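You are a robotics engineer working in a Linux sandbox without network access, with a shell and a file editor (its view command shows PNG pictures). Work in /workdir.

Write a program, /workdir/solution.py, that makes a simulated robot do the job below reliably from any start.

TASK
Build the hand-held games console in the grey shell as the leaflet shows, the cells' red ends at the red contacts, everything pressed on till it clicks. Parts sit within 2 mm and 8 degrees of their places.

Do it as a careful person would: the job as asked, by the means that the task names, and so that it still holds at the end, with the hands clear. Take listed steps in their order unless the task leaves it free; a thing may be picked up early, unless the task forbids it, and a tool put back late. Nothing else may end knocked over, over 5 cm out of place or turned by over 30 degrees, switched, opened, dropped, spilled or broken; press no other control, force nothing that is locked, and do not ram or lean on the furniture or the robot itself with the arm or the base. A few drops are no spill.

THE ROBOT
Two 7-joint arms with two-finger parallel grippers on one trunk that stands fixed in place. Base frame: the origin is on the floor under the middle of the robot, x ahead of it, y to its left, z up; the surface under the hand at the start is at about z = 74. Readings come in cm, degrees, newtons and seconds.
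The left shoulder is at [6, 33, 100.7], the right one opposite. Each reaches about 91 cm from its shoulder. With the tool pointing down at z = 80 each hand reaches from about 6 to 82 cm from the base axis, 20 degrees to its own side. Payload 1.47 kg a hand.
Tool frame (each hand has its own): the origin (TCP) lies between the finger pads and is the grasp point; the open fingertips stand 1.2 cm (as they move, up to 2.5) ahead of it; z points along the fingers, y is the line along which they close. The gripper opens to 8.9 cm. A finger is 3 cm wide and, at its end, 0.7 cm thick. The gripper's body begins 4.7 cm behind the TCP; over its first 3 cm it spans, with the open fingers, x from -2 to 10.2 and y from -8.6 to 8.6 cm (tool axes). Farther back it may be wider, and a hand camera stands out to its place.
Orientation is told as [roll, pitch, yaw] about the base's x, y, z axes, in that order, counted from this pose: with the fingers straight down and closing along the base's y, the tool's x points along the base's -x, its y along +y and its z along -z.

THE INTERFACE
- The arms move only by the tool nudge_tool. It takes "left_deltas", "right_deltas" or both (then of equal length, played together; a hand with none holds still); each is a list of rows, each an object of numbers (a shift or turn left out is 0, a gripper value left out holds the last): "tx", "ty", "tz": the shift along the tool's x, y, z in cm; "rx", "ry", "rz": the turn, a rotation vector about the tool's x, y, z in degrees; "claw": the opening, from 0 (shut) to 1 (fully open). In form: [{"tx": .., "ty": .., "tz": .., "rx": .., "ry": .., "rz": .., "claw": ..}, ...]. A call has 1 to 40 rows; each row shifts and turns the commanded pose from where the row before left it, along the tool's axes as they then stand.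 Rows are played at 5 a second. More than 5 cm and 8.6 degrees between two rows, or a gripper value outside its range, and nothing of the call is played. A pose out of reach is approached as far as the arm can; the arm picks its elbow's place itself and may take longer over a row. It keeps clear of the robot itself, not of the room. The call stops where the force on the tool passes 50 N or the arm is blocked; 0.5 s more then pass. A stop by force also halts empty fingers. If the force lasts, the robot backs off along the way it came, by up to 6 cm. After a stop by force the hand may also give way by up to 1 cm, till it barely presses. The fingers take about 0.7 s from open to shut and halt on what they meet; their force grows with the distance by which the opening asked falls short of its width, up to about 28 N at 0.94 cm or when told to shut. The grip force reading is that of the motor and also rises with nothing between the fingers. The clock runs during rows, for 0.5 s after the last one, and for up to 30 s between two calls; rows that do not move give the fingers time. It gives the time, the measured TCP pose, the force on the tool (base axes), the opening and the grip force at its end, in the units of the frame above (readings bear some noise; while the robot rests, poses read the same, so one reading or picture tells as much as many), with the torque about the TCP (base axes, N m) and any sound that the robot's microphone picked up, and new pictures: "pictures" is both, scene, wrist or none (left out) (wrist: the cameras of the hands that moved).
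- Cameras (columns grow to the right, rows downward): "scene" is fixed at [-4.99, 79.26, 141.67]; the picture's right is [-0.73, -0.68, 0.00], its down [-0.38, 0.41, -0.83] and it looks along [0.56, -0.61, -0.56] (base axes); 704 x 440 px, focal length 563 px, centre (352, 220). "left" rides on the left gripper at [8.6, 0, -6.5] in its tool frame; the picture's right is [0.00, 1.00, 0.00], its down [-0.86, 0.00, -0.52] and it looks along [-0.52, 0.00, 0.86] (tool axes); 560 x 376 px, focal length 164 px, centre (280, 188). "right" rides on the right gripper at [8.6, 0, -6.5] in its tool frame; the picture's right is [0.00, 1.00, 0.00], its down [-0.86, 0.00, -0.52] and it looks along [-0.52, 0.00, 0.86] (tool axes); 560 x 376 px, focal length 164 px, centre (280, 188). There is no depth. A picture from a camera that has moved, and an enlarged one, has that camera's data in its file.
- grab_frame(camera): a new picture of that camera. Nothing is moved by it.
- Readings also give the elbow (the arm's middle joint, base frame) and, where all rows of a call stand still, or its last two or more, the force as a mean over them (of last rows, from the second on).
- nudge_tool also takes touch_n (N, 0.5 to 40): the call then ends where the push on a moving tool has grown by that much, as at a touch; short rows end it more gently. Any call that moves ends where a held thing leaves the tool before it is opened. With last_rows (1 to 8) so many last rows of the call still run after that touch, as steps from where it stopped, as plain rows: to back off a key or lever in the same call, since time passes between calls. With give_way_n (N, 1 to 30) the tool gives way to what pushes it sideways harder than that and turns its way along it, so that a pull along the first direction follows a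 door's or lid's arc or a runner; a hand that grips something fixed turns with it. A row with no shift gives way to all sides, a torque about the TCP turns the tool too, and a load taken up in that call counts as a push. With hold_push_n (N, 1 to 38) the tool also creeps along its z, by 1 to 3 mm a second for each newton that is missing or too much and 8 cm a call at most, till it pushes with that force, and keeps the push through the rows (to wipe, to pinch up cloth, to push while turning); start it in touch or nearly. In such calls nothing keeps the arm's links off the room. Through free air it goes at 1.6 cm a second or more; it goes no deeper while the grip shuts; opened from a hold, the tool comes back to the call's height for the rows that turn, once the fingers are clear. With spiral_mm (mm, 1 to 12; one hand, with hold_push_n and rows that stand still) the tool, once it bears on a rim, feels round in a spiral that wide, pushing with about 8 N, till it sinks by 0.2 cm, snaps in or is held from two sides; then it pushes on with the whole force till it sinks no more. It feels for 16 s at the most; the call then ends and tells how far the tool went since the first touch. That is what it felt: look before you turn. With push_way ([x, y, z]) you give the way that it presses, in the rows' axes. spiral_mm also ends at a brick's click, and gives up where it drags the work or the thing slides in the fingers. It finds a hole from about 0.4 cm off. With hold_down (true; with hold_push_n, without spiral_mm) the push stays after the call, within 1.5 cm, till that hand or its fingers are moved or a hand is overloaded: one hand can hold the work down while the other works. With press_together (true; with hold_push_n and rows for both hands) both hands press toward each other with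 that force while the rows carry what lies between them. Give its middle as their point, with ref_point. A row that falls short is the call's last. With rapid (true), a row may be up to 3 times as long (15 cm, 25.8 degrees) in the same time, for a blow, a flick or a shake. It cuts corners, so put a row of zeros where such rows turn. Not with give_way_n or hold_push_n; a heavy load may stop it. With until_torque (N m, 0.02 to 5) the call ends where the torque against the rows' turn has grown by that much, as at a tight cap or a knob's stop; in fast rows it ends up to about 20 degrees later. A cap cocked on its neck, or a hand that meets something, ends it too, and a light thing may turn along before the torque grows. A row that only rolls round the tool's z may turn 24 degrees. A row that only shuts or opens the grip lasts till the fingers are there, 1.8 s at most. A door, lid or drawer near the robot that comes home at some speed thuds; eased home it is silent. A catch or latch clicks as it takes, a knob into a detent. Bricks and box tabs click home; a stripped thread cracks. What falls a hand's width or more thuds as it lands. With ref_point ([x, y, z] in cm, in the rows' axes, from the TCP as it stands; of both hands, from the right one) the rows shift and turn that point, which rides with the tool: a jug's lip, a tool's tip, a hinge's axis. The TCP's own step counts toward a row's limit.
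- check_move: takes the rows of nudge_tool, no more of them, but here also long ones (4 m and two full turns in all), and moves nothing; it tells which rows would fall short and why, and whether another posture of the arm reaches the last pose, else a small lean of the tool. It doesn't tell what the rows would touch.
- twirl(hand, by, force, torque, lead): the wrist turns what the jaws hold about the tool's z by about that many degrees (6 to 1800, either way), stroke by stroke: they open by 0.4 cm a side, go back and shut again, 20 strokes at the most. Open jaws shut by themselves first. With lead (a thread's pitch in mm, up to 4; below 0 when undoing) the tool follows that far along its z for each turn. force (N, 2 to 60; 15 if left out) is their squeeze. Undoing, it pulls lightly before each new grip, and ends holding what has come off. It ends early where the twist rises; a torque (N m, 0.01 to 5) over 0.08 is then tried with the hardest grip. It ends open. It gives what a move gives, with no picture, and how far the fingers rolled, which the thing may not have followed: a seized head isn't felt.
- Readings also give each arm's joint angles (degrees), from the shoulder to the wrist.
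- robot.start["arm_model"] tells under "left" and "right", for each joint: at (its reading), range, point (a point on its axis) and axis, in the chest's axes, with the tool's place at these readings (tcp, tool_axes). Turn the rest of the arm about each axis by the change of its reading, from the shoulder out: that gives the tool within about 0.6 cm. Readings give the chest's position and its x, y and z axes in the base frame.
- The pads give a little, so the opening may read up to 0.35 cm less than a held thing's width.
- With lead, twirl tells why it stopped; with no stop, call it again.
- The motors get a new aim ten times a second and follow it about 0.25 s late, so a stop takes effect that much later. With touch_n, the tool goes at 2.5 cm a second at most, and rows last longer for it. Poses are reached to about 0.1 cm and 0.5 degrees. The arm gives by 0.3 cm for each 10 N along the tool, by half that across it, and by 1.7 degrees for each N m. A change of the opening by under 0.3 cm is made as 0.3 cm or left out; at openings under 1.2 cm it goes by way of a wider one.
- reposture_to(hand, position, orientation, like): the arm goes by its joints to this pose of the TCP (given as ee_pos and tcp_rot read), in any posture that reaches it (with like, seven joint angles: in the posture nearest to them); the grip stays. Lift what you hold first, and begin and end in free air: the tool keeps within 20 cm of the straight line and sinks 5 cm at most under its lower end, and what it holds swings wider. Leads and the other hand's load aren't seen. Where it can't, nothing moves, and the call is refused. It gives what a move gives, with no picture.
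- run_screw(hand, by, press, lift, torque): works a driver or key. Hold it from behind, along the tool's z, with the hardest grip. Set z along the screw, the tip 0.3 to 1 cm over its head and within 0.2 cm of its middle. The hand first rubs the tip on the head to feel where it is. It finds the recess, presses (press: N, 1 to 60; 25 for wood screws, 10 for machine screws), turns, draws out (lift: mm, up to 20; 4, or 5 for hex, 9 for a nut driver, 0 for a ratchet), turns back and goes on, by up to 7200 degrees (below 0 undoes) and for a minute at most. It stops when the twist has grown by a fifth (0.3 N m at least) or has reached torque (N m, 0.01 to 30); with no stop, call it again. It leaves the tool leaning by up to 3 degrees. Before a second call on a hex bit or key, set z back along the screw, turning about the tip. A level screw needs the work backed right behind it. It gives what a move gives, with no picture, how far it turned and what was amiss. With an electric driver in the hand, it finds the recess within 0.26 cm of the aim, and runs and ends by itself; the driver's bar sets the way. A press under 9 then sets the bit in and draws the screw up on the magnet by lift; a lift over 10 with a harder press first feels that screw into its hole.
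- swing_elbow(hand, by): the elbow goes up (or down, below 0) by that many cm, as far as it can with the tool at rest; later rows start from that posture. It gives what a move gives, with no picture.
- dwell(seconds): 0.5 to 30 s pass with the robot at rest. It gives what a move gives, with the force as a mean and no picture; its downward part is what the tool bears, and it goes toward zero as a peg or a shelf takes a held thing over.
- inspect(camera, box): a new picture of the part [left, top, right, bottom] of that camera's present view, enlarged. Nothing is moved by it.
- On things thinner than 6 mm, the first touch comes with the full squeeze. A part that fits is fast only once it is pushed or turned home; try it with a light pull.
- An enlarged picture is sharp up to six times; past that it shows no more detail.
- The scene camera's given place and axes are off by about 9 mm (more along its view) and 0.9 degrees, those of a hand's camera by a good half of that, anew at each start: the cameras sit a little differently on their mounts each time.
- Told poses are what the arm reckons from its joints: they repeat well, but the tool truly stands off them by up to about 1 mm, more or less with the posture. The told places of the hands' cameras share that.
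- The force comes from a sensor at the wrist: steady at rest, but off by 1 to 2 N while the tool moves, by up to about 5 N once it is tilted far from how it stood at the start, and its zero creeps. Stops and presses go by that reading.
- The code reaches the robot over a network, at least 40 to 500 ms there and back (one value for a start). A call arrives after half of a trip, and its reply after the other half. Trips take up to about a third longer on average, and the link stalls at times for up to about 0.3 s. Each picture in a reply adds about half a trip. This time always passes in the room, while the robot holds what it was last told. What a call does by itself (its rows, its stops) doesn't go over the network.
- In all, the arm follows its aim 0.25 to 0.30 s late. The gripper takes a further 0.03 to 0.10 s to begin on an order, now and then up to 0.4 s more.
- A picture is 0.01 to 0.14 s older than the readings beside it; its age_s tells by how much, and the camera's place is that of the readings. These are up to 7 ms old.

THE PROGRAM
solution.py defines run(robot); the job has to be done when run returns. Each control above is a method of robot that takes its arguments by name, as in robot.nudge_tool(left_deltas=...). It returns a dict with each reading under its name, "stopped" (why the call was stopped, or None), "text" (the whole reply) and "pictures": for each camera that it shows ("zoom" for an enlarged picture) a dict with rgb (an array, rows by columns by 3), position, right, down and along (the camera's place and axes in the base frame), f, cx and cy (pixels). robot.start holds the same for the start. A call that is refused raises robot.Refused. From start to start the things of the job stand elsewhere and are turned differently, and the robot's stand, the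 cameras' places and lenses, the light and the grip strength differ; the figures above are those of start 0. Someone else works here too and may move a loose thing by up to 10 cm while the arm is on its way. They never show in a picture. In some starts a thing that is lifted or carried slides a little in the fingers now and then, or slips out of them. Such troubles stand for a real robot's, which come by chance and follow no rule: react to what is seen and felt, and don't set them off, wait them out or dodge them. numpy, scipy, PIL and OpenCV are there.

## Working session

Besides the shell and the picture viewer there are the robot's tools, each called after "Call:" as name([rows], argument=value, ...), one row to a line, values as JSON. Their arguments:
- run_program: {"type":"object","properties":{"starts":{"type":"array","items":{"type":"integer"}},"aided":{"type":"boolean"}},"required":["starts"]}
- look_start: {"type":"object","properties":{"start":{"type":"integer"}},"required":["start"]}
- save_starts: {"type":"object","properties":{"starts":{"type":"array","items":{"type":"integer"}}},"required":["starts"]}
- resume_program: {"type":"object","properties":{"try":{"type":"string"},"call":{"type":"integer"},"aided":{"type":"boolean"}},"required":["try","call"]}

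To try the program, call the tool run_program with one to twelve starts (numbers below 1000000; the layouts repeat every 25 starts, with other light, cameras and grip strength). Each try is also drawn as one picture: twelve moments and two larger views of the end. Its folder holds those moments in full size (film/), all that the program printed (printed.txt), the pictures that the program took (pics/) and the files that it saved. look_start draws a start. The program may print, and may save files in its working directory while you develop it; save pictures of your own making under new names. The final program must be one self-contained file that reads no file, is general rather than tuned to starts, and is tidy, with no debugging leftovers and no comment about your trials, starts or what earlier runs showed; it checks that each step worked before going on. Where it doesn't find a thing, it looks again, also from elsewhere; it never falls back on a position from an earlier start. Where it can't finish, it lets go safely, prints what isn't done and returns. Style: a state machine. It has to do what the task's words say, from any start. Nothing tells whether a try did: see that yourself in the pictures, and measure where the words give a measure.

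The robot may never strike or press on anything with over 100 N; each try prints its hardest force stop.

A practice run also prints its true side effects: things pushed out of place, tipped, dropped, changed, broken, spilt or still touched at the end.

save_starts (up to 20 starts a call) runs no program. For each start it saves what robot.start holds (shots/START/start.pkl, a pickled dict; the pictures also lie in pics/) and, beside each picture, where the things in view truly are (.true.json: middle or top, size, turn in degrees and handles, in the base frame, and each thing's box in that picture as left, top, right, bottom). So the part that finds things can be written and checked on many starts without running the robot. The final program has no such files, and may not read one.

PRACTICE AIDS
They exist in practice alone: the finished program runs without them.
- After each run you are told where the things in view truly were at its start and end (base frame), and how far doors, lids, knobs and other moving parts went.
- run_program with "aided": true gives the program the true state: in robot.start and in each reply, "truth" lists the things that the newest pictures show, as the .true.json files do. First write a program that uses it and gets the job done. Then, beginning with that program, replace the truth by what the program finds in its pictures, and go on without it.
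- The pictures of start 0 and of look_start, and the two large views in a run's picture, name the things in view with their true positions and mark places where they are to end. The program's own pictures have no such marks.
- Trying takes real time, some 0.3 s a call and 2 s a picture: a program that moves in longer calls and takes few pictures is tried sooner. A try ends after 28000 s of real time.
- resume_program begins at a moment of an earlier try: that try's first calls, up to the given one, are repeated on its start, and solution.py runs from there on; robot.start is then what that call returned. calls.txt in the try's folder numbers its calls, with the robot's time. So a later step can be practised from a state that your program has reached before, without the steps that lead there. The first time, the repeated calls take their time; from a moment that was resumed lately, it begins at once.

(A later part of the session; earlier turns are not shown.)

```bash
cd /workdir && sed -n 1390,1780p solution.py
```

```text
        turns, play = (range(-40, 50, 10), 4) if thing.name == "pad" else ([0], 1.5 * bool(thing.kind.period(thing.stance)))
        fits = [fit([view], thing.kind.body, hand.carried() @ spin("z", turn), pivot, (*spans, play), (0.5, 0.1, 0.01, 0, 0.5, play))
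                for turn in turns for spans in ((0.15, 0.1, 0, 0, 1), (0.5, 0.15, 0, 0, 3))]
        found = max(fits, key=lambda f: f.score)
        slid = inv(pivot) @ found.pose @ inv(hand.carried()) @ pivot
        hand.load = hand.load._replace(base=inv(hand.pose) @ found.pose @ inv(thing.rest))
        return max(abs(slid[0, 3] + SAG) / 0.17, abs(slid[0, 2]) / 0.04, (0.65 - found.score) / 0.21)

    def measure_shell(self, view, span, blinds):
        """Measures the assembly round the present seat; tells whether it shows where it is expected."""
        bench, body = self.bench, self.bench.looks(self.bench.shell).body
        for reach in (span, 1.5):
            found = fit([view], body, bench.shell.base, self.seat(), (reach, reach, 0, 0, 0, 5 * reach), (1, 1, 0, 0, 0, 5), blinds)
            if found.score > 0.36:
                bench.place_shell(found.pose)
                return True
        return False

    def seat(self):
        return self.bench.named(self.steps[0].parent).base @ self.steps[0].seat

    def over_seat(self, thing):
        """Whether a loose part lies so squarely on the present seat that it only needs pressing."""
        off, period = inv(self.seat()) @ thing.base, thing.kind.period(thing.stance)
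        shifted, turned = (0.9, 18) if thing.name == "cell" else (0.3, 6)
        askew = period and (heading(off[:3, 0]) + turned) % period > 2 * turned
        return thing.stance == thing.mounting and norm(off[:2, 3]) < shifted and off[2, 2] > math.cos(math.radians(turned + 4)) and not askew

    def on_pins(self, found):
        off = inv(self.seat()) @ found.pose
        return found.score > 0.33 and norm(off[:2, 3]) < 0.2 and abs(heading(off[:3, 0])) < 2

    def round_seat(self):
        """Points that a picture of the present seat should hold."""
        half = max(4.0, self.thing.kind.radius + 1.5)
        return carry(self.seat(), np.vstack([np.c_[half * CORNERS, np.zeros(4)], carry(self.thing.rest, self.thing.kind.hull)]))

    def seated_tool(self):
        """The tool's pose once the held part is on its seat."""
        return self.seat() @ self.like @ inv(self.hand.load.base) @ shift(x=SAG)

    def height(self):
        """How far the held part is above its seat."""
        return self.hand.pose[2, 3] - self.seated_tool()[2, 3]

    def caught(self):
        """Whether the held part stops too high to have found its way in. One that has to click is still pressed from a little higher."""
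        return self.height() > (0.4 if self.steps[0].clicks else 0.26)

    # ------------------------------------------------------------ states: finding things

    def sweep(self, hand, back, aside):
        """Pictures of this hand's share of the table. On the way, its camera is calibrated."""
        views, fingers = [], []
        for lane, y in enumerate(LANES[self.use(hand).side]):
            for x, lean in STATIONS[::-1 if lane else 1]:
                self.go(hand, station(x - back, y + aside, lean), FULL_GAP)
                if not hand.calibrated and not lane:
                    fingers.append(hand.snap((125, 140, 435, 348)))
                if hand.table is None:
                    hand.table = table_hue(hand.snap((116, 0, 444, 220)))
                views.append(hand.snap((95, 0, 465, 248)))
        if fingers:
            hand.calibrate(fingers)
        for view in views:
            view.pose = view.told @ hand.correction
        return views

    def survey(self):
        """Looks over the whole table, each time from other places."""
        bench, offset = self.bench, ((0, 0), (4, 6), (2, -5))[self.surveys % 3]
        self.surveys += 1
        views = [view for hand in self.hands for view in self.sweep(hand, *offset)]
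        bench.find(views, [bench.shell] * bench.shell.lost + bench.loose())
        bench.chart(views)
        missing = any(thing.lost for thing in bench.things if thing.name != "rest") or not all(hand.calibrated for hand in self.hands)
        return self.survey if missing and self.surveys < 2 else self.choose

    def search(self):
        """Looks for a lost thing round where it was and then round the shell, on the table and on top of other things."""
        bench, thing = self.bench, self.thing
        for place in [t.base for t in dict.fromkeys((thing, bench.shell)) if t.base is not None]:
            views = []
            for side in (-5, 5):
                hand, pose = self.planner.lookout(sorted(self.hands, key=lambda h: h is not self.hand), place[:3, 3], side)
                if hand:
                    self.go(self.use(hand), pose, FULL_GAP)
                    views.append(hand.look(carry(frame(place[:3, 3]), np.c_[13 * CORNERS, np.zeros(4)])))
            bench.find(views, [thing])
            if len(views) == 2 and thing is not bench.shell and (thing.lost or bench.crowded(thing)):
                bench.find_perched(views, thing, place, self.seat())
            if not thing.lost:
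                return self.choose
        return self.survey if self.surveys < 2 + self.made_room else self.make_room

    def note_fall(self):
        """The held part has slipped out: it is lost somewhere below the hand, in any stance."""
        hand, thing = self.hand, self.thing
        thing.base = self.bench.levelled(hand.pose @ hand.load.base)
        thing.lost, thing.stances, hand.load = True, list(thing.kind.stances), None
        hand.grip(0)
        return self.shed if hand.gap > 0.1 else self.choose

    def shed(self):
        """The closing fingers have caught the slipped part by some other place: it is let down where it is."""
        hand = self.hand
        hand.move(raised(hand.pose, TABLE_LEVEL + tip_reach(0) + 0.3 - hand.pose[2, 3]), 0.25, touch_n=2)
        self.let_go(hand.gap + 0.8)
        return self.choose

    # ------------------------------------------------------------ states: taking and moving things

    def choose(self):
        """Decides what is done next, with which hand and which grip."""
        bench, planner = self.bench, self.planner
        if not self.steps:
            return self.finish
        self.thing, self.like, self.misses = bench.shell, None, 0
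        for hand in self.hands:
            hand.clicked = False
        if bench.shell.lost:
            return self.search
        if not self.shell_set:
            self.plan = planner.shell_plan()
            if self.plan:
                return self.approach
            self.shell_set = True
        parts, options = [thing for thing in bench.loose() if thing.name == self.steps[0].kind], []
        for self.thing in parts:
            if self.thing.lost and (self.thing.base is not None or all(part.lost for part in parts)):
                return self.search
        for thing in (part for part in parts if not part.lost):
            seatings = planner.seatings(thing, self.seat())
            plan = planner.direct(thing, thing.base, seatings) if thing.stance == thing.mounting and not bench.perched(thing) else None
            options.append((-1 if bench.perched(thing) else plan.cost if plan else math.inf, thing, plan, seatings))
        _, thing, plan, seatings = min(options, key=lambda option: option[0])
        self.thing = thing
        if not seatings:
            return self.make_room
        if self.steps[0].clicks and self.over_seat(thing) and self.presses < 2:
            (hand, turn), (cost, goal) = min(seatings.items(), key=lambda item: item[1][0])
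            self.plan = Plan(cost, hand, GRIPS[thing.name], holding(GRIPS[thing.name], turn), 0, goal)
            return self.press_loose
        if plan:
            self.like = inv(self.seat()) @ plan.goal
        elif thing.stance != thing.mounting:
            plan = planner.tipping(thing, thing.base)
        self.plan = plan or cheapest([planner.staging(thing, seatings), planner.dragging(thing)])
        if not self.plan:
            return self.make_room
        return self.approach

    def make_room(self):
        """A part can't be found, taken or seated as things stand: the shell is moved, once in a step."""
        if self.made_room or self.bench.shell.lost:
            return self.give_up
        self.made_room, self.shell_set, self.thing.lost = True, False, True
        return self.choose

    def approach(self):
        """Brings the open fingers over the part and checks that it lies as planned for."""
        thing, hand = self.thing, self.use(self.plan.hand)
        before, stance = thing.base, thing.stance
        self.go(hand, hand.chain.within_reach(before @ shift(z=HOVER) @ self.plan.hold), self.plan.gap)
        thing.lost = not self.relocate()
        self.bench.refuted += [before[:3, 3]] * thing.lost
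        if thing is self.bench.shell:
            self.bench.place_shell(thing.base)
        moved = norm(thing.base[:3, 3] - before[:3, 3]) > 0.8 or angle_between(thing.base, before) > 8 or thing.stance != stance
        self.revisions = self.revisions + 1 if moved else 0
        return self.choose if thing.lost or moved else self.grasp if self.plan.grip else self.drag

    def grasp(self):
        thing, plan, hand = self.thing, self.plan, self.hand
        goal, doubt = thing.base @ plan.hold, 0.25 * self.bench.perched(thing)
        hand.move(thing.base @ shift(z=2.6) @ plan.hold, 0.5)
        unloaded = hand.force[2]
        hand.move(raised(goal, -doubt), 0.45, touch_n=6)
        if hand.near(goal, 0.35 + doubt, 3):
            hand.grip(0)
        if hand.clicked:
            return self.release
        if not hand.near(goal, 0.5 + doubt, 3) or abs(hand.gap - plan.grip.width) > 0.4:
            self.planner.failed.append((hand, goal))
            self.let_go(plan.gap)
            return self.choose
        base = inv(hand.pose) @ thing.base
        base[1, 3] = inv(plan.hold)[1, 3]
        hand.load = Load(thing, base, hand.gap)
        hand.move(hand.chain.within_reach(thing.base @ shift(z=1.5) @ inv(base)), 0.75)
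        if doubt and unloaded - hand.force[2] > 2.2:
            return self.put_back
        return self.set_down if self.like is None else self.align

    def put_back(self):
        """The shell has come along with the part. If that sits squarely on its seat, it is fast there."""
        hand, goal = self.hand, self.thing.base @ self.plan.hold
        hand.move(raised(goal, -0.5), 0.3, touch_n=6)
        self.planner.failed.append((hand, goal))
        self.let_go(self.plan.gap)
        return self.check if self.steps[0].clicks and self.over_seat(self.thing) else self.choose

    def drag(self):
        """Presses lightly on a far part and draws it nearer."""
        thing, plan, hand = self.thing, self.plan, self.hand
        start = thing.base @ plan.hold
        hand.move(raised(start, 1.2), 0.5, touch_n=4)
        if hand.move(raised(start, -0.5), 0.25, touch_n=2):
            end = raised(plan.goal @ plan.hold, hand.pose[2, 3] - start[2, 3])
            hand.move(end, 0.4, hold_push_n=4, push_way=(-hand.pose[2, :3]).tolist())
            thing.base = shift(*(hand.pose - start)[:2, 3]) @ thing.base
        self.planner.failed.append((hand, start))
        thing.lost = True
        self.let_go(plan.gap)
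        return self.choose

    def set_down(self):
        """Sets the held part on the table; where something is in the way, the place is given up."""
        thing, plan, hand = self.thing, self.plan, self.hand
        goal = plan.goal @ inv(hand.load.base)
        self.go(hand, raised(goal, 3.5))
        hand.move(raised(goal, 0.8), 0.5, touch_n=4)
        if hand.near(raised(goal, 0.8), 0.4, 3):
            hand.move(raised(goal, -0.4), 0.2, touch_n=3)
        if hand.pose[2, 3] > goal[2, 3] + 1.3:
            self.planner.failed.append((hand, goal))
            return self.put_aside
        pose = hand.carried()
        self.let_go(plan.gap)
        thing.stance, base = thing.kind.standing(pose)
        thing.base = self.bench.levelled(base)
        if thing is self.bench.shell:
            self.bench.place_shell(thing.base)
            self.shell_set = True
        return self.choose

    def put_aside(self):
        """Picks a free place nearby for the held part, so that it can be taken anew."""
        hand = self.hand
        held = self.plan._replace(hold=inv(hand.load.base))
        plans = itertools.islice(self.planner.landings(self.thing, held, hand.pose[:2, 3]), 25)
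        plan = cheapest(p._replace(cost=self.planner.cost(hand, p.goal @ p.hold, p.gap, self.bench.blocks(self.thing))
                                   + angle_between(p.goal @ p.hold, hand.pose) / 200) for p in plans)
        if not plan:
            return self.give_up
        self.plan = plan
        return self.set_down

    def recover(self):
        """After a blocked or refused move: rises clear and starts the step anew."""
        hand = self.hand
        hand.move(hand.chain.within_reach(raised(hand.pose, 3)), 0.5, touch_n=15)
        if self.plan:
            self.planner.failed += [(hand, base @ self.plan.hold) for base in (self.thing.base, self.plan.goal)]
        return self.put_aside if hand.load else self.choose if self.bench.inland.any() else self.survey

    # ------------------------------------------------------------ states: building a part in

    def align(self):
        """Brings the held part over its seat by what the camera shows."""
        hand, entry = self.hand, self.steps[0].entry
        self.go(hand, raised(self.seated_tool(), entry + 2.5))
        for span, height in ((0.6, 1.0), (0.15, 0.15)):
            view = hand.look(np.vstack([carry(hand.carried(), self.thing.kind.hull), self.round_seat()]), 1.0)
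            if self.measure_hold(view) > (1 if self.regrips < 2 else 1.7) and self.regrips < 5:
                hand.play([{}])
                self.regrips += 1
                return self.put_aside
            if not self.measure_shell(view, span, [(self.thing.kind.body, hand.carried())]):
                self.bench.shell.lost = True
                return self.put_aside
            hand.move(raised(self.seated_tool(), entry + height), 0.35)
        return self.lay_cell if self.thing.name == "cell" else self.lower

    def lower(self):
        """Lets the part down. While it stands on its pins or rim, it is set down anew a little to each side, and at last eased round."""
        hand = self.hand
        for probe, aside in enumerate(PROBES):
            aim = self.seated_tool() @ aside
            if probe:
                hand.move(raised(aim, self.height() + 0.9), 0.3)
            hand.move(raised(aim, -0.5), 0.25, touch_n=3)
            hand.push(6)
            if hand.clicked or not self.caught() or self.height() > 1.1:
                break
        else:
            hand.push(10, spiral_mm=3)
        return self.back_off if not hand.clicked and (self.caught() or self.height() < -0.35) else self.press

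    def press(self):
        """Presses the part on till it clicks."""
        hand, step = self.hand, self.steps[0]
        for force in PRESSES if step.clicks else PRESSES[:1]:
            if not hand.clicked:
                hand.push(force)
        hand.push(2)
        return self.back_off if step.clicks and not hand.clicked else self.release

    def release(self):
        """Takes the hand off the seated part."""
        self.let_go(self.hand.gap + 0.6, 3.5)
        return self.check

    def back_off(self):
        """The part didn't go home: lifts it off, to aim again or to take it anew."""
        hand = self.hand
        hand.move(raised(hand.pose, self.steps[0].entry + 2.5 - self.height()), 0.4)
        self.misses += 1
        if self.misses < 2:
            return self.align
        self.planner.failed.append((hand, self.seated_tool()))
        return self.put_aside

    def lay_cell(self):
        """The fingers have no room beside a seated cell: it is laid on its clips and pressed in with the shut fingertips."""
        hand = self.hand
        hand.move(raised(self.seated_tool(), 1.25), 0.25, touch_n=3)
        if self.height() > 1.5:
            return self.back_off
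        self.let_go(2.25, 2.5)
        self.thing.base = raised(self.seat(), 0.6)
        return self.press_loose

    def press_loose(self):
        """Presses a part that lies on its seat home with the fingertips."""
        hand, thing, plan = self.use(self.plan.hand), self.thing, self.plan
        top = carry(thing.rest, thing.kind.hull)[:, 2].max()
        grip = plan.grip._replace(width=plan.grip.width - 2.2 if plan.grip.width > 4 else 0, tip=top)
        tool = plan.goal @ holding(grip, heading(-plan.hold[:3, 0]))
        self.go(hand, raised(tool, 2.4), grip.width)
        touched = hand.move(raised(tool, -0.3), 0.25, touch_n=3) and hand.pose[2, 3] < tool[2, 3] + 1
        for force in PRESSES if touched else ():
            if not hand.clicked:
                hand.push(force)
        hand.clicked &= hand.pose[2, 3] < tool[2, 3] + 0.25
        hand.move(raised(hand.pose, 3.5), 0.7)
        self.presses += 1
        self.bench.refuted += [self.seat()[:3, 3]] * (not touched)
        return self.check if hand.clicked else self.unseated

    def check(self):
        """A part that has clicked is home; a board has to show squarely on its pins."""
        thing, bench = self.thing, self.bench
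        if not self.steps[0].clicks:
            view, seat = self.hand.look(self.round_seat(), 0.5), self.seat()
            found = fit([view], thing.kind.body, seat @ thing.rest, seat, (0.5, 0.5, 0, 0, 0, 3), (0.5, 0.5, 0, 0, 0, 3))
            if not self.on_pins(found):
                self.measure_shell(view, 0.5, [(thing.kind.body, found.pose)])
            if not self.on_pins(found):
                return self.unseated
        thing.fixed = inv(bench.shell.base) @ self.seat()
        bench.place_shell(bench.shell.base)
        self.steps.pop(0)
        self.progress()
        return self.choose

    def unseated(self):
        """The part was let go of but isn't home: it has to be found and taken again."""
        self.planner.failed.append((self.hand, self.hand.pose))
        self.thing.base, self.thing.lost = self.seat(), True
        return self.choose

    # ------------------------------------------------------------ states: ending

    def finish(self):
        for hand in self.hands:
            self.park(hand)
        print("The console is built.")

    def give_up(self):
        print("Not done:", ", ".join(step.title for step in self.steps))
        try:
            if self.hand.load:
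                self.hand.move(raised(self.hand.pose, TABLE_LEVEL - self.hand.carried()[2, 3] - 1), 0.4, touch_n=3)
                self.let_go(self.hand.gap + 0.8)
            for hand in self.hands:
                self.park(hand)
        except Mishap as mishap:
            print("A hand could not be taken clear:", mishap)


def run(robot):
    Job(robot).run()
```

Call:
run_program(starts=[18,19,20,21,22,23,24,68,70,72,77,80])

```text
start 18: the program ran to its end; ended at 645 s after 382 calls; force stops 0; side effects: none; picture: runs/026_start18/film.png
truly, at the start (base frame, cm): grey console shell middle [70.4, 13.2, 75.4], turned 82.0 degrees; green main board middle [76.9, 35.4, 74.4], turned -83.0 degrees; white key board middle [49.8, 13.1, 75.3], turned 115.0 degrees; purple key board middle [38.1, 5.2, 75.3], turned -119.0 degrees; teal lithium cell middle [60.6, 55.2, 74.9], turned 137.0 degrees; teal lithium cell middle [58.8, 29.4, 75.3], turned -92.0 degrees; blue computer module middle [57.6, -5.4, 74.7], turned 33.0 degrees; black direction pad middle [68.9, 35.6, 74.9], turned 167.0 degrees; red button middle [57.2, 10.7, 74.7], turned 161.0 degrees; yellow button middle [83.1, -11.0, 74.7], turned 76.0 degrees; orange grip cover middle [47.8, 28.1, 75.0], turned 52.0 degrees; cream grip cover middle [68.2, -28.3, 75.0], turned -152.0 degrees; black screen cover middle [69.9, -9.2, 75.0], turned -8.0 degrees; grey thumb cap middle [53.2, 3.5, 74.8], turned 112.0 degrees; grey thumb cap middle [60.8, 19.5, 74.8], turned 145.0 degrees; cream cell rest middle [58.8, 31.6, 74.5], turned -92.0 degrees
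truly, at the end (base frame, cm): grey console shell middle [41.8, -6.1, 75.4], turned 0.0 degrees; green main board middle [41.8, -4.5, 76.7], turned 0.0 degrees; white key board middle [33.3, -6.2, 77.6], turned 1.0 degrees; purple key board middle [50.2, -6.0, 77.6], turned 0.0 degrees; teal lithium cell middle [33.3, -6.2, 75.2], turned 0.0 degrees; teal lithium cell middle [50.3, -6.1, 75.2], turned 0.0 degrees; blue computer module middle [41.8, -4.5, 77.2], turned 1.0 degrees; black direction pad middle [33.3, -7.8, 77.7], turned 90.0 degrees; red button middle [51.1, -6.7, 77.7], turned -17.0 degrees; yellow button middle [49.3, -8.1, 77.7], turned -44.0 degrees; orange grip cover middle [33.3, -6.2, 77.3], turned 0.0 degrees; cream grip cover middle [50.3, -6.1, 77.3], turned 0.0 degrees; black screen cover middle [41.7, -4.4, 77.3], turned 0.0 degrees; grey thumb cap middle [33.2, -4.0, 79.1], turned 127.0 degrees; grey thumb cap middle [50.2, -3.8, 79.1], turned 115.0 degrees; cream cell rest middle [58.8, 31.6, 74.5], turned -92.0 degrees
The console is built.

start 19: the program ran to its end; ended at 775 s after 442 calls; force stops 0; side effects: none; picture: runs/026_start19/film.png
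truly, at the start (base frame, cm): grey console shell middle [66.0, 6.6, 75.4], turned -99.0 degrees; green main board middle [63.8, 44.5, 74.4], turned 35.0 degrees; white key board middle [67.5, 27.6, 75.3], turned -21.0 degrees; purple key board middle [36.2, 9.5, 75.3], turned -34.0 degrees; teal lithium cell middle [46.6, 32.7, 75.3], turned -69.0 degrees; teal lithium cell middle [56.5, 23.2, 74.9], turned 138.0 degrees; blue computer module middle [50.1, 1.7, 74.7], turned -40.0 degrees; black direction pad middle [77.2, 43.1, 74.9], turned 179.0 degrees; red button middle [75.6, -7.6, 74.7], turned 68.0 degrees; yellow button middle [75.1, 6.7, 74.7], turned -101.0 degrees; orange grip cover middle [42.2, 44.4, 75.0], turned 158.0 degrees; cream grip cover middle [48.6, -8.6, 75.0], turned 48.0 degrees; black screen cover middle [66.0, -23.4, 75.0], turned 143.0 degrees; grey thumb cap middle [76.1, 17.3, 74.8], turned -168.0 degrees; grey thumb cap middle [52.3, 8.0, 74.8], turned -93.0 degrees; cream cell rest middle [47.4, 30.6, 74.5], turned -69.0 degrees
truly, at the end (base frame, cm): grey console shell middle [63.2, 3.6, 75.4], turned -89.0 degrees; green main board middle [64.9, 3.6, 76.7], turned -89.0 degrees; white key board middle [63.1, 12.1, 77.6], turned -89.0 degrees; purple key board middle [63.3, -4.9, 77.6], turned -89.0 degrees; teal lithium cell middle [63.1, 12.1, 75.2], turned -89.0 degrees; teal lithium cell middle [63.3, -4.9, 75.2], turned -90.0 degrees; blue computer module middle [64.9, 3.6, 77.2], turned -89.0 degrees; yellow button middle [61.2, -4.0, 77.7], turned -75.0 degrees; orange grip cover middle [63.1, 12.1, 77.3], turned -89.0 degrees; cream grip cover middle [63.3, -4.9, 77.3], turned -90.0 degrees; black screen cover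 middle [64.9, 3.6, 77.3], turned 91.0 degrees; grey thumb cap middle [65.5, -4.9, 79.1], turned -153.0 degrees; grey thumb cap middle [65.3, 12.1, 79.1], turned -92.0 degrees; cream cell rest middle [47.4, 30.6, 74.5], turned -69.0 degrees; blue processor module middle [54.8, 77.0, 74.8], turned -97.0 degrees; white relay middle [63.8, 76.0, 75.7], turned -102.0 degrees
The console is built.

start 20: the program ran to its end; ended at 848 s after 481 calls; force stops 0; side effects: none; picture: runs/026_start20/film.png
truly, at the start (base frame, cm): grey console shell middle [63.8, 8.5, 75.4], turned 80.0 degrees; green main board middle [70.0, 29.0, 74.4], turned 45.0 degrees; white key board middle [78.6, 40.3, 75.3], turned -50.0 degrees; purple key board middle [85.4, -17.1, 75.3], turned -165.0 degrees; teal lithium cell middle [42.3, 44.1, 74.9], turned 161.0 degrees; teal lithium cell middle [40.6, 27.8, 74.9], turned 4.0 degrees; blue computer module middle [74.3, -29.7, 74.7], turned 12.0 degrees; black direction pad middle [49.1, 24.8, 74.9], turned 99.0 degrees; red button middle [61.5, -15.0, 74.7], turned 162.0 degrees; yellow button middle [48.8, 2.0, 74.7], turned 57.0 degrees; orange grip cover middle [56.3, 55.1, 75.0], turned -100.0 degrees; cream grip cover middle [60.8, -27.4, 75.0], turned -92.0 degrees; black screen cover middle [70.7, -10.7, 75.0], turned -94.0 degrees; grey thumb cap middle [51.0, 13.5, 74.8], turned 117.0 degrees; grey thumb cap middle [73.7, 7.7, 74.8], turned 88.0 degrees; cream cell rest middle [58.8, 42.0, 74.5], turned -90.0 degrees
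truly, at the end (base frame, cm): grey console shell middle [39.7, 4.0, 75.4], turned 89.0 degrees; green main board middle [37.9, 4.0, 76.7], turned 89.0 degrees; purple key board middle [39.8, 12.5, 77.6], turned 89.0 degrees; teal lithium cell middle [39.5, -4.5, 75.2], turned 88.0 degrees; teal lithium cell middle [39.8, 12.5, 75.2], turned 90.0 degrees; blue computer module middle [37.9, 4.0, 77.2], turned 89.0 degrees; black direction pad middle [41.1, -4.6, 77.7], turned 88.0 degrees; red button middle [40.5, 13.4, 77.7], turned -17.0 degrees; yellow button middle [41.9, 11.6, 77.7], turned -36.0 degrees; orange grip cover middle [39.5, -4.5, 77.3], turned 89.0 degrees; cream grip cover middle [39.8, 12.5, 77.3], turned 89.0 degrees; black screen cover middle [38.0, 4.0, 77.3], turned -91.0 degrees; grey thumb cap middle [37.3, -4.5, 79.1], turned 116.0 degrees; grey thumb cap middle [37.6, 12.5, 79.1], turned 148.0 degrees; cream cell rest middle [58.8, 42.0, 74.5], turned -90.0 degrees; blue processor module middle [59.8, 82.0, 74.8], turned -97.0 degrees
The console is built.

start 21: the program ran to its end; ended at 545 s after 321 calls; force stops 0; side effects: none; picture: runs/026_start21/film.png
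truly, at the start (base frame, cm): grey console shell middle [54.7, 16.5, 75.4], turned -13.0 degrees; green main board middle [40.9, 35.1, 74.4], turned -149.0 degrees; white key board middle [68.1, 31.9, 75.3], turned -136.0 degrees; purple key board middle [36.5, 2.9, 75.3], turned 51.0 degrees; teal lithium cell middle [54.9, 37.9, 75.3], turned -58.0 degrees; teal lithium cell middle [35.1, 22.9, 74.9], turned 124.0 degrees; blue computer module middle [44.4, -26.7, 74.7], turned -21.0 degrees; black direction pad middle [65.6, 43.7, 74.9], turned -31.0 degrees; red button middle [67.1, -32.1, 74.7], turned 28.0 degrees; yellow button middle [71.4, 2.4, 74.7], turned 130.0 degrees; orange grip cover middle [83.8, 38.7, 75.0], turned 80.0 degrees; cream grip cover middle [63.0, -19.9, 75.0], turned -61.0 degrees; black screen cover middle [57.8, 0.8, 75.0], turned 8.0 degrees; grey thumb cap middle [70.7, 10.4, 74.8], turned 146.0 degrees; grey thumb cap middle [48.7, -12.2, 74.8], turned -137.0 degrees; cream cell rest middle [56.1, 36.0, 74.5], turned -58.0 degrees
truly, at the end (base frame, cm): grey console shell middle [47.0, 13.6, 75.4], turned 1.0 degrees; green main board middle [47.0, 15.3, 76.7], turned 2.0 degrees; white key board middle [38.5, 13.4, 77.6], turned 2.0 degrees; purple key board middle [55.5, 13.8, 77.6], turned 1.0 degrees; teal lithium cell middle [38.5, 13.4, 75.2], turned 2.0 degrees; teal lithium cell middle [55.5, 13.9, 75.2], turned 1.0 degrees; blue computer module middle [47.0, 15.3, 77.2], turned 2.0 degrees; black direction pad middle [38.6, 11.8, 77.7], turned -89.0 degrees; red button middle [56.4, 13.1, 77.7], turned 117.0 degrees; yellow button middle [54.6, 11.7, 77.7], turned 67.0 degrees; orange grip cover middle [38.5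, 13.4, 77.3], turned 2.0 degrees; cream grip cover middle [55.5, 13.8, 77.4], turned 2.0 degrees; black screen cover middle [57.8, 0.8, 75.0], turned 8.0 degrees; grey thumb cap middle [70.7, 10.4, 74.8], turned 146.0 degrees; grey thumb cap middle [48.7, -12.2, 74.8], turned -137.0 degrees; cream cell rest middle [56.1, 36.0, 74.5], turned -58.0 degrees
Not done: cream grip cover, screen cover, left thumb cap, right thumb cap

start 22: the program ran to its end; ended at 800 s after 479 calls; force stops 0; side effects: none; picture: runs/026_start22/film.png
truly, at the start (base frame, cm): grey console shell middle [56.3, 11.5, 75.4], turned 95.0 degrees; green main board middle [36.2, 26.6, 74.4], turned -115.0 degrees; white key board middle [71.3, 19.6, 75.3], turned -75.0 degrees; purple key board middle [51.7, -20.8, 75.3], turned 156.0 degrees; teal lithium cell middle [48.0, 44.4, 74.9], turned -138.0 degrees; teal lithium cell middle [58.0, 35.2, 75.3], turned -61.0 degrees; blue computer module middle [45.6, -8.6, 74.7], turned 108.0 degrees; black direction pad middle [69.4, 45.8, 74.9], turned -70.0 degrees; red button middle [42.5, 13.6, 74.7], turned -158.0 degrees; yellow button middle [71.3, 7.5, 74.7], turned 47.0 degrees; orange grip cover middle [68.8, 38.2, 75.0], turned 77.0 degrees; cream grip cover middle [64.2, -25.4, 75.0], turned -65.0 degrees; black screen cover middle [61.7, -8.4, 75.0], turned 99.0 degrees; grey thumb cap middle [55.5, 53.5, 74.8], turned 127.0 degrees; grey thumb cap middle [83.4, -20.9, 74.8], turned 70.0 degrees
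truly, at the end (base frame, cm): grey console shell middle [47.6, 3.7, 75.4], turned 10.0 degrees; green main board middle [47.4, 5.4, 76.7], turned 10.0 degrees; white key board middle [39.3, 2.2, 77.6], turned 10.0 degrees; purple key board middle [56.0, 5.2, 77.6], turned 10.0 degrees; teal lithium cell middle [39.3, 2.2, 75.2], turned 10.0 degrees; teal lithium cell middle [56.0, 5.2, 75.2], turned 10.0 degrees; blue computer module middle [47.4, 5.4, 77.2], turned 10.0 degrees; black direction pad middle [39.5, 0.6, 77.7], turned -79.0 degrees; red button middle [57.0, 4.7, 77.7], turned 50.0 degrees; yellow button middle [55.4, 3.0, 77.7], turned -18.0 degrees; orange grip cover middle [39.3, 2.2, 77.3], turned 10.0 degrees; cream grip cover middle [56.0, 5.2, 77.3], turned 10.0 degrees; black screen cover middle [47.3, 5.4, 77.3], turned -169.0 degrees; grey thumb cap middle [38.9, 4.4, 79.1], turned 63.0 degrees; grey thumb cap middle [55.6, 7.4, 79.1], turned 6.0 degrees; cream cell rest middle [56.9, 37.1, 74.5], turned -61.0 degrees
The console is built.

start 23: the program ran to its end; ended at 700 s after 460 calls; force stops 0; side effects: none; picture: runs/026_start23/film.png
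truly, at the start (base frame, cm): grey console shell middle [67.9, 13.8, 75.4], turned -89.0 degrees; green main board middle [78.5, 26.3, 74.4], turned -102.0 degrees; white key board middle [53.4, 19.9, 75.3], turned 134.0 degrees; purple key board middle [55.2, -10.7, 75.3], turned -43.0 degrees; teal lithium cell middle [55.9, 51.4, 74.9], turned -54.0 degrees; teal lithium cell middle [45.2, 33.1, 74.9], turned 44.0 degrees; blue computer module middle [53.1, -22.2, 74.7], turned 52.0 degrees; black direction pad middle [70.9, 47.5, 74.9], turned 94.0 degrees; red button middle [52.7, 9.3, 74.7], turned 137.0 degrees; yellow button middle [65.0, -26.8, 74.7], turned 51.0 degrees; orange grip cover middle [83.7, 41.0, 75.0], turned 92.0 degrees; cream grip cover middle [69.3, -4.9, 75.0], turned 169.0 degrees; black screen cover middle [42.3, -1.9, 75.0], turned 165.0 degrees; grey thumb cap middle [54.2, 1.3, 74.8], turned -49.0 degrees; grey thumb cap middle [73.3, -14.9, 74.8], turned -139.0 degrees; cream cell rest middle [58.8, 42.0, 74.5], turned -90.0 degrees
truly, at the end (base frame, cm): grey console shell middle [39.0, 8.9, 75.4], turned 2.0 degrees; green main board middle [39.0, 10.6, 76.7], turned 2.0 degrees; white key board middle [30.5, 8.7, 77.6], turned 2.0 degrees; purple key board middle [47.4, 9.2, 77.6], turned 2.0 degrees; teal lithium cell middle [47.5, 9.2, 75.2], turned 2.0 degrees; teal lithium cell middle [30.5, 8.7, 75.2], turned 1.0 degrees; blue computer module middle [39.0, 10.6, 77.2], turned 2.0 degrees; black direction pad middle [30.5, 7.1, 77.7], turned 1.0 degrees; red button middle [48.4, 8.5, 77.7], turned 114.0 degrees; yellow button middle [46.6, 7.0, 77.7], turned 115.0 degrees; orange grip cover middle [30.5, 8.7,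 77.3], turned 1.0 degrees; cream grip cover middle [47.5, 9.2, 77.3], turned 1.0 degrees; black screen cover middle [38.9, 10.6, 77.3], turned -178.0 degrees; grey thumb cap middle [30.4, 10.9, 79.1], turned -62.0 degrees; grey thumb cap middle [47.4, 11.4, 79.1], turned -109.0 degrees; cream cell rest middle [58.8, 42.0, 74.5], turned -90.0 degrees
The console is built.

start 24: the program ran to its end; ended at 757 s after 480 calls; force stops 0; side effects: none; picture: runs/026_start24/film.png
truly, at the start (base frame, cm): grey console shell middle [63.0, 11.5, 75.4], turned -91.0 degrees; green main board middle [74.6, 33.7, 74.4], turned 72.0 degrees; white key board middle [50.0, -0.2, 75.3], turned 75.0 degrees; purple key board middle [51.9, -12.5, 75.3], turned -179.0 degrees; teal lithium cell middle [63.5, 54.7, 74.9], turned -117.0 degrees; teal lithium cell middle [40.0, 37.8, 74.9], turned 21.0 degrees; blue computer module middle [64.2, -4.3, 74.7], turned 105.0 degrees; black direction pad middle [57.5, 30.0, 74.9], turned -46.0 degrees; red button middle [70.6, 2.3, 74.7], turned -83.0 degrees; yellow button middle [70.0, -11.8, 74.7], turned -15.0 degrees; orange grip cover middle [76.5, 56.5, 75.0], turned 44.0 degrees; cream grip cover middle [61.1, -20.0, 75.0], turned 69.0 degrees; black screen cover middle [77.9, -22.8, 75.0], turned 131.0 degrees; grey thumb cap middle [78.1, 16.2, 74.8], turned -68.0 degrees; grey thumb cap middle [77.7, 9.0, 74.8], turned -42.0 degrees; cream cell rest middle [58.8, 42.0, 74.5], turned -90.0 degrees
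truly, at the end (base frame, cm): grey console shell middle [42.8, 10.6, 75.4], turned -159.0 degrees; green main board middle [43.3, 9.1, 76.7], turned -158.0 degrees; white key board middle [50.6, 13.7, 77.6], turned -159.0 degrees; purple key board middle [34.9, 7.6, 77.6], turned -159.0 degrees; teal lithium cell middle [50.7, 13.7, 75.2], turned -158.0 degrees; teal lithium cell middle [34.8, 7.5, 75.2], turned -159.0 degrees; blue computer module middle [43.3, 9.1, 77.2], turned -158.0 degrees; black direction pad middle [50.0, 15.2, 77.7], turned -70.0 degrees; red button middle [33.8, 7.9, 77.7], turned 51.0 degrees; yellow button middle [34.9, 9.9, 77.7], turned 139.0 degrees; orange grip cover middle [50.7, 13.7, 77.3], turned -158.0 degrees; cream grip cover middle [34.8, 7.5, 77.3], turned -159.0 degrees; black screen cover middle [43.4, 9.0, 77.3], turned -159.0 degrees; grey thumb cap middle [35.7, 5.5, 79.1], turned 162.0 degrees; grey thumb cap middle [51.4, 11.7, 79.1], turned -125.0 degrees; cream cell rest middle [58.8, 42.0, 74.5], turned -90.0 degrees
The console is built.

start 68: the program ran to its end; ended at 766 s after 435 calls; force stops 0; side effects: none; picture: runs/026_start68/film.png
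truly, at the start (base frame, cm): grey console shell middle [70.4, 13.2, 75.4], turned 82.0 degrees; green main board middle [76.9, 35.4, 74.4], turned -83.0 degrees; white key board middle [49.8, 13.1, 75.3], turned 115.0 degrees; purple key board middle [38.1, 5.2, 75.3], turned -119.0 degrees; teal lithium cell middle [60.6, 55.2, 74.9], turned 137.0 degrees; teal lithium cell middle [58.8, 29.4, 75.3], turned -92.0 degrees; blue computer module middle [57.6, -5.4, 74.7], turned 33.0 degrees; black direction pad middle [68.9, 35.6, 74.9], turned 167.0 degrees; red button middle [57.2, 10.7, 74.7], turned 161.0 degrees; yellow button middle [83.1, -11.0, 74.7], turned 76.0 degrees; orange grip cover middle [47.8, 28.1, 75.0], turned 52.0 degrees; cream grip cover middle [68.2, -28.3, 75.0], turned -152.0 degrees; black screen cover middle [69.9, -9.2, 75.0], turned -8.0 degrees; grey thumb cap middle [53.2, 3.5, 74.8], turned 112.0 degrees; grey thumb cap middle [60.8, 19.5, 74.8], turned 145.0 degrees; cream cell rest middle [58.8, 31.6, 74.5], turned -92.0 degrees
truly, at the end (base frame, cm): grey console shell middle [41.2, -6.1, 75.4], turned -1.0 degrees; green main board middle [41.3, -4.4, 76.7], turned -1.0 degrees; white key board middle [32.8, -6.0, 77.6], turned -1.0 degrees; purple key board middle [49.7, -6.2, 77.6], turned 0.0 degrees; teal lithium cell middle [32.7, -6.0, 75.2], turned 0.0 degrees; teal lithium cell middle [49.7, -6.2, 75.2], turned 0.0 degrees; blue computer module middle [41.3, -4.4, 77.2], turned -1.0 degrees; black direction pad middle [32.7, -7.6, 77.7], turned 89.0 degrees; red button middle [50.6, -6.9, 77.7], turned -16.0 degrees; yellow button middle [48.8, -8.3, 77.7], turned -79.0 degrees; orange grip cover middle [32.7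, -6.0, 77.3], turned 0.0 degrees; cream grip cover middle [49.7, -6.2, 77.3], turned -1.0 degrees; black screen cover middle [41.2, -4.4, 77.3], turned 0.0 degrees; grey thumb cap middle [32.8, -3.8, 79.1], turned 123.0 degrees; grey thumb cap middle [49.7, -4.0, 79.1], turned 114.0 degrees; cream cell rest middle [58.8, 31.6, 74.5], turned -92.0 degrees
The console is built.

start 70: the program ran to its end; ended at 689 s after 445 calls; force stops 0; side effects: none; picture: runs/026_start70/film.png
truly, at the start (base frame, cm): grey console shell middle [63.8, 8.5, 75.4], turned 80.0 degrees; green main board middle [70.0, 29.0, 74.4], turned 45.0 degrees; white key board middle [78.6, 40.3, 75.3], turned -50.0 degrees; purple key board middle [85.4, -17.1, 75.3], turned -165.0 degrees; teal lithium cell middle [42.3, 44.1, 74.9], turned 161.0 degrees; teal lithium cell middle [40.6, 27.8, 74.9], turned 4.0 degrees; blue computer module middle [74.3, -29.7, 74.7], turned 12.0 degrees; black direction pad middle [49.1, 24.8, 74.9], turned 99.0 degrees; red button middle [61.5, -15.0, 74.7], turned 162.0 degrees; yellow button middle [48.8, 2.0, 74.7], turned 57.0 degrees; orange grip cover middle [56.3, 55.1, 75.0], turned -100.0 degrees; cream grip cover middle [60.8, -27.4, 75.0], turned -92.0 degrees; black screen cover middle [70.7, -10.7, 75.0], turned -94.0 degrees; grey thumb cap middle [51.0, 13.5, 74.8], turned 117.0 degrees; grey thumb cap middle [73.7, 7.7, 74.8], turned 88.0 degrees; cream cell rest middle [58.8, 42.0, 74.5], turned -90.0 degrees
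truly, at the end (base frame, cm): grey console shell middle [39.1, 4.1, 75.4], turned 89.0 degrees; green main board middle [37.5, 4.2, 76.7], turned 89.0 degrees; purple key board middle [39.2, 12.6, 77.6], turned 89.0 degrees; teal lithium cell middle [39.0, -4.4, 75.2], turned 89.0 degrees; teal lithium cell middle [39.2, 12.6, 75.2], turned 89.0 degrees; blue computer module middle [37.5, 4.2, 77.2], turned 89.0 degrees; black direction pad middle [40.6, -4.4, 77.7], turned 89.0 degrees; red button middle [39.9, 13.5, 77.7], turned -14.0 degrees; yellow button middle [41.3, 11.7, 77.7], turned -9.0 degrees; orange grip cover middle [39.0, -4.4, 77.3], turned 89.0 degrees; cream grip cover middle [39.2, 12.6, 77.3], turned 89.0 degrees; black screen cover middle [37.4, 4.1, 77.3], turned -91.0 degrees; grey thumb cap middle [36.8, -4.4, 79.1], turned 116.0 degrees; grey thumb cap middle [37.0, 12.7, 79.1], turned 147.0 degrees; cream cell rest middle [58.8, 42.0, 74.5], turned -90.0 degrees; blue processor module middle [59.8, 82.0, 74.8], turned -97.0 degrees
The console is built.

start 72: the program ran to its end; ended at 714 s after 422 calls; force stops 0; side effects: none; picture: runs/026_start72/film.png
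truly, at the start (base frame, cm): grey console shell middle [56.3, 11.5, 75.4], turned 95.0 degrees; green main board middle [36.2, 26.6, 74.4], turned -115.0 degrees; white key board middle [71.3, 19.6, 75.3], turned -75.0 degrees; purple key board middle [51.7, -20.8, 75.3], turned 156.0 degrees; teal lithium cell middle [48.0, 44.4, 74.9], turned -138.0 degrees; teal lithium cell middle [58.0, 35.2, 75.3], turned -61.0 degrees; blue computer module middle [45.6, -8.6, 74.7], turned 108.0 degrees; black direction pad middle [69.4, 45.8, 74.9], turned -70.0 degrees; red button middle [42.5, 13.6, 74.7], turned -158.0 degrees; yellow button middle [71.3, 7.5, 74.7], turned 47.0 degrees; orange grip cover middle [68.8, 38.2, 75.0], turned 77.0 degrees; cream grip cover middle [64.2, -25.4, 75.0], turned -65.0 degrees; black screen cover middle [61.7, -8.4, 75.0], turned 99.0 degrees; grey thumb cap middle [55.5, 53.5, 74.8], turned 127.0 degrees; grey thumb cap middle [83.4, -20.9, 74.8], turned 70.0 degrees; cream cell rest middle [56.9, 37.1, 74.5], turned -61.0 degrees
truly, at the end (base frame, cm): grey console shell middle [46.8, 3.8, 75.4], turned 10.0 degrees; green main board middle [46.5, 5.5, 76.7], turned 10.0 degrees; white key board middle [38.4, 2.4, 77.6], turned 10.0 degrees; purple key board middle [55.1, 5.2, 77.6], turned 10.0 degrees; teal lithium cell middle [38.4, 2.4, 75.2], turned 9.0 degrees; teal lithium cell middle [55.1, 5.2, 75.2], turned 10.0 degrees; blue computer module middle [46.5, 5.5, 77.2], turned 10.0 degrees; black direction pad middle [38.7, 0.8, 77.7], turned -80.0 degrees; red button middle [56.1, 4.6, 77.7], turned 9.0 degrees; yellow button middle [54.6, 3.0, 77.7], turned -1.0 degrees; orange grip cover middle [38.4, 2.4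, 77.3], turned 9.0 degrees; cream grip cover middle [55.1, 5.2, 77.3], turned 10.0 degrees; black screen cover middle [46.5, 5.5, 77.3], turned -170.0 degrees; grey thumb cap middle [38.0, 4.6, 79.1], turned 62.0 degrees; grey thumb cap middle [54.7, 7.4, 79.1], turned 5.0 degrees; cream cell rest middle [56.9, 37.1, 74.5], turned -61.0 degrees
The console is built.

start 77: the program ran to its end; ended at 716 s after 425 calls; force stops 0; side effects: none; picture: runs/026_start77/film.png
truly, at the start (base frame, cm): grey console shell middle [69.1, 6.9, 75.4], turned 162.0 degrees; green main board middle [67.7, 22.8, 74.4], turned -43.0 degrees; white key board middle [47.7, 17.5, 75.3], turned -135.0 degrees; purple key board middle [51.5, -0.6, 75.3], turned -6.0 degrees; teal lithium cell middle [66.1, 40.9, 74.9], turned -179.0 degrees; teal lithium cell middle [57.1, 29.3, 75.3], turned -88.0 degrees; blue computer module middle [80.7, -25.2, 74.7], turned 148.0 degrees; black direction pad middle [74.7, 34.5, 74.9], turned 141.0 degrees; red button middle [47.1, -8.5, 74.7], turned 172.0 degrees; yellow button middle [44.6, -19.7, 74.7], turned -92.0 degrees; orange grip cover middle [82.8, 33.9, 75.0], turned 179.0 degrees; cream grip cover middle [65.9, -24.1, 75.0], turned 48.0 degrees; black screen cover middle [65.0, -10.0, 75.0], turned 105.0 degrees; grey thumb cap middle [48.8, 33.1, 74.8], turned 166.0 degrees; grey thumb cap middle [56.2, -12.7, 74.8], turned -104.0 degrees; cream cell rest middle [57.0, 31.5, 74.5], turned -88.0 degrees
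truly, at the end (base frame, cm): grey console shell middle [40.0, 1.2, 75.4], turned 79.0 degrees; green main board middle [38.4, 1.6, 76.7], turned 79.0 degrees; white key board middle [38.3, -7.2, 77.6], turned 79.0 degrees; purple key board middle [41.6, 9.5, 77.6], turned 79.0 degrees; teal lithium cell middle [38.4, -7.1, 75.2], turned 79.0 degrees; teal lithium cell middle [41.6, 9.6, 75.2], turned 79.0 degrees; blue computer module middle [38.4, 1.6, 77.2], turned 79.0 degrees; black direction pad middle [39.9, -7.5, 77.7], turned 78.0 degrees; red button middle [42.4, 10.3, 77.7], turned 66.0 degrees; yellow button middle [43.5, 8.3, 77.7], turned -28.0 degrees; orange grip cover middle [38.4, -7.1, 77.3], turned 78.0 degrees; cream grip cover middle [41.6, 9.6, 77.3], turned 79.0 degrees; black screen cover middle [38.3, 1.5, 77.3], turned 79.0 degrees; grey thumb cap middle [39.4, 10.0, 79.1], turned 126.0 degrees; grey thumb cap middle [36.2, -6.7, 79.1], turned -85.0 degrees; cream cell rest middle [57.0, 31.5, 74.5], turned -88.0 degrees
The console is built.

start 80: the program ran to its end; ended at 710 s after 433 calls; force stops 0; side effects: none; picture: runs/026_start80/film.png
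truly, at the start (base frame, cm): grey console shell middle [55.6, 14.8, 75.4], turned 172.0 degrees; green main board middle [64.0, 30.0, 74.4], turned -75.0 degrees; white key board middle [59.1, -1.3, 75.3], turned -155.0 degrees; purple key board middle [50.8, -26.5, 75.3], turned 171.0 degrees; teal lithium cell middle [38.6, 38.5, 74.9], turned 78.0 degrees; teal lithium cell middle [37.4, 28.5, 74.9], turned -77.0 degrees; blue computer module middle [42.5, 1.3, 74.7], turned -121.0 degrees; black direction pad middle [48.8, 28.5, 74.9], turned -58.0 degrees; red button middle [65.8, -8.2, 74.7], turned -25.0 degrees; yellow button middle [69.7, -9.5, 74.7], turned -156.0 degrees; orange grip cover middle [69.7, 50.4, 75.0], turned 18.0 degrees; cream grip cover middle [47.4, -9.8, 75.0], turned 163.0 degrees; black screen cover middle [70.2, 0.5, 75.0], turned -78.0 degrees; grey thumb cap middle [67.6, 39.6, 74.8], turned 15.0 degrees; grey thumb cap middle [59.5, -34.0, 74.8], turned -130.0 degrees; cream cell rest middle [53.8, 37.0, 74.5], turned -90.0 degrees
truly, at the end (base frame, cm): grey console shell middle [46.8, 12.3, 75.4], turned 179.0 degrees; green main board middle [46.7, 10.6, 76.7], turned 178.0 degrees; white key board middle [55.2, 12.2, 77.6], turned 179.0 degrees; purple key board middle [38.3, 12.5, 77.6], turned 179.0 degrees; teal lithium cell middle [38.3, 12.5, 75.2], turned 179.0 degrees; teal lithium cell middle [55.3, 12.1, 75.2], turned 179.0 degrees; blue computer module middle [46.7, 10.6, 77.2], turned 178.0 degrees; black direction pad middle [55.3, 13.8, 77.7], turned -91.0 degrees; red button middle [37.4, 13.2, 77.7], turned -6.0 degrees; yellow button middle [39.3, 14.6, 77.7], turned 25.0 degrees; orange grip cover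 middle [55.3, 12.1, 77.3], turned 179.0 degrees; cream grip cover middle [38.3, 12.5, 77.3], turned 179.0 degrees; black screen cover middle [46.7, 10.6, 77.3], turned -1.0 degrees; grey thumb cap middle [38.3, 10.3, 79.1], turned -146.0 degrees; cream cell rest middle [53.8, 37.0, 74.5], turned -90.0 degrees; blue processor module middle [54.8, 77.0, 74.8], turned -97.0 degrees
The console is built.
```

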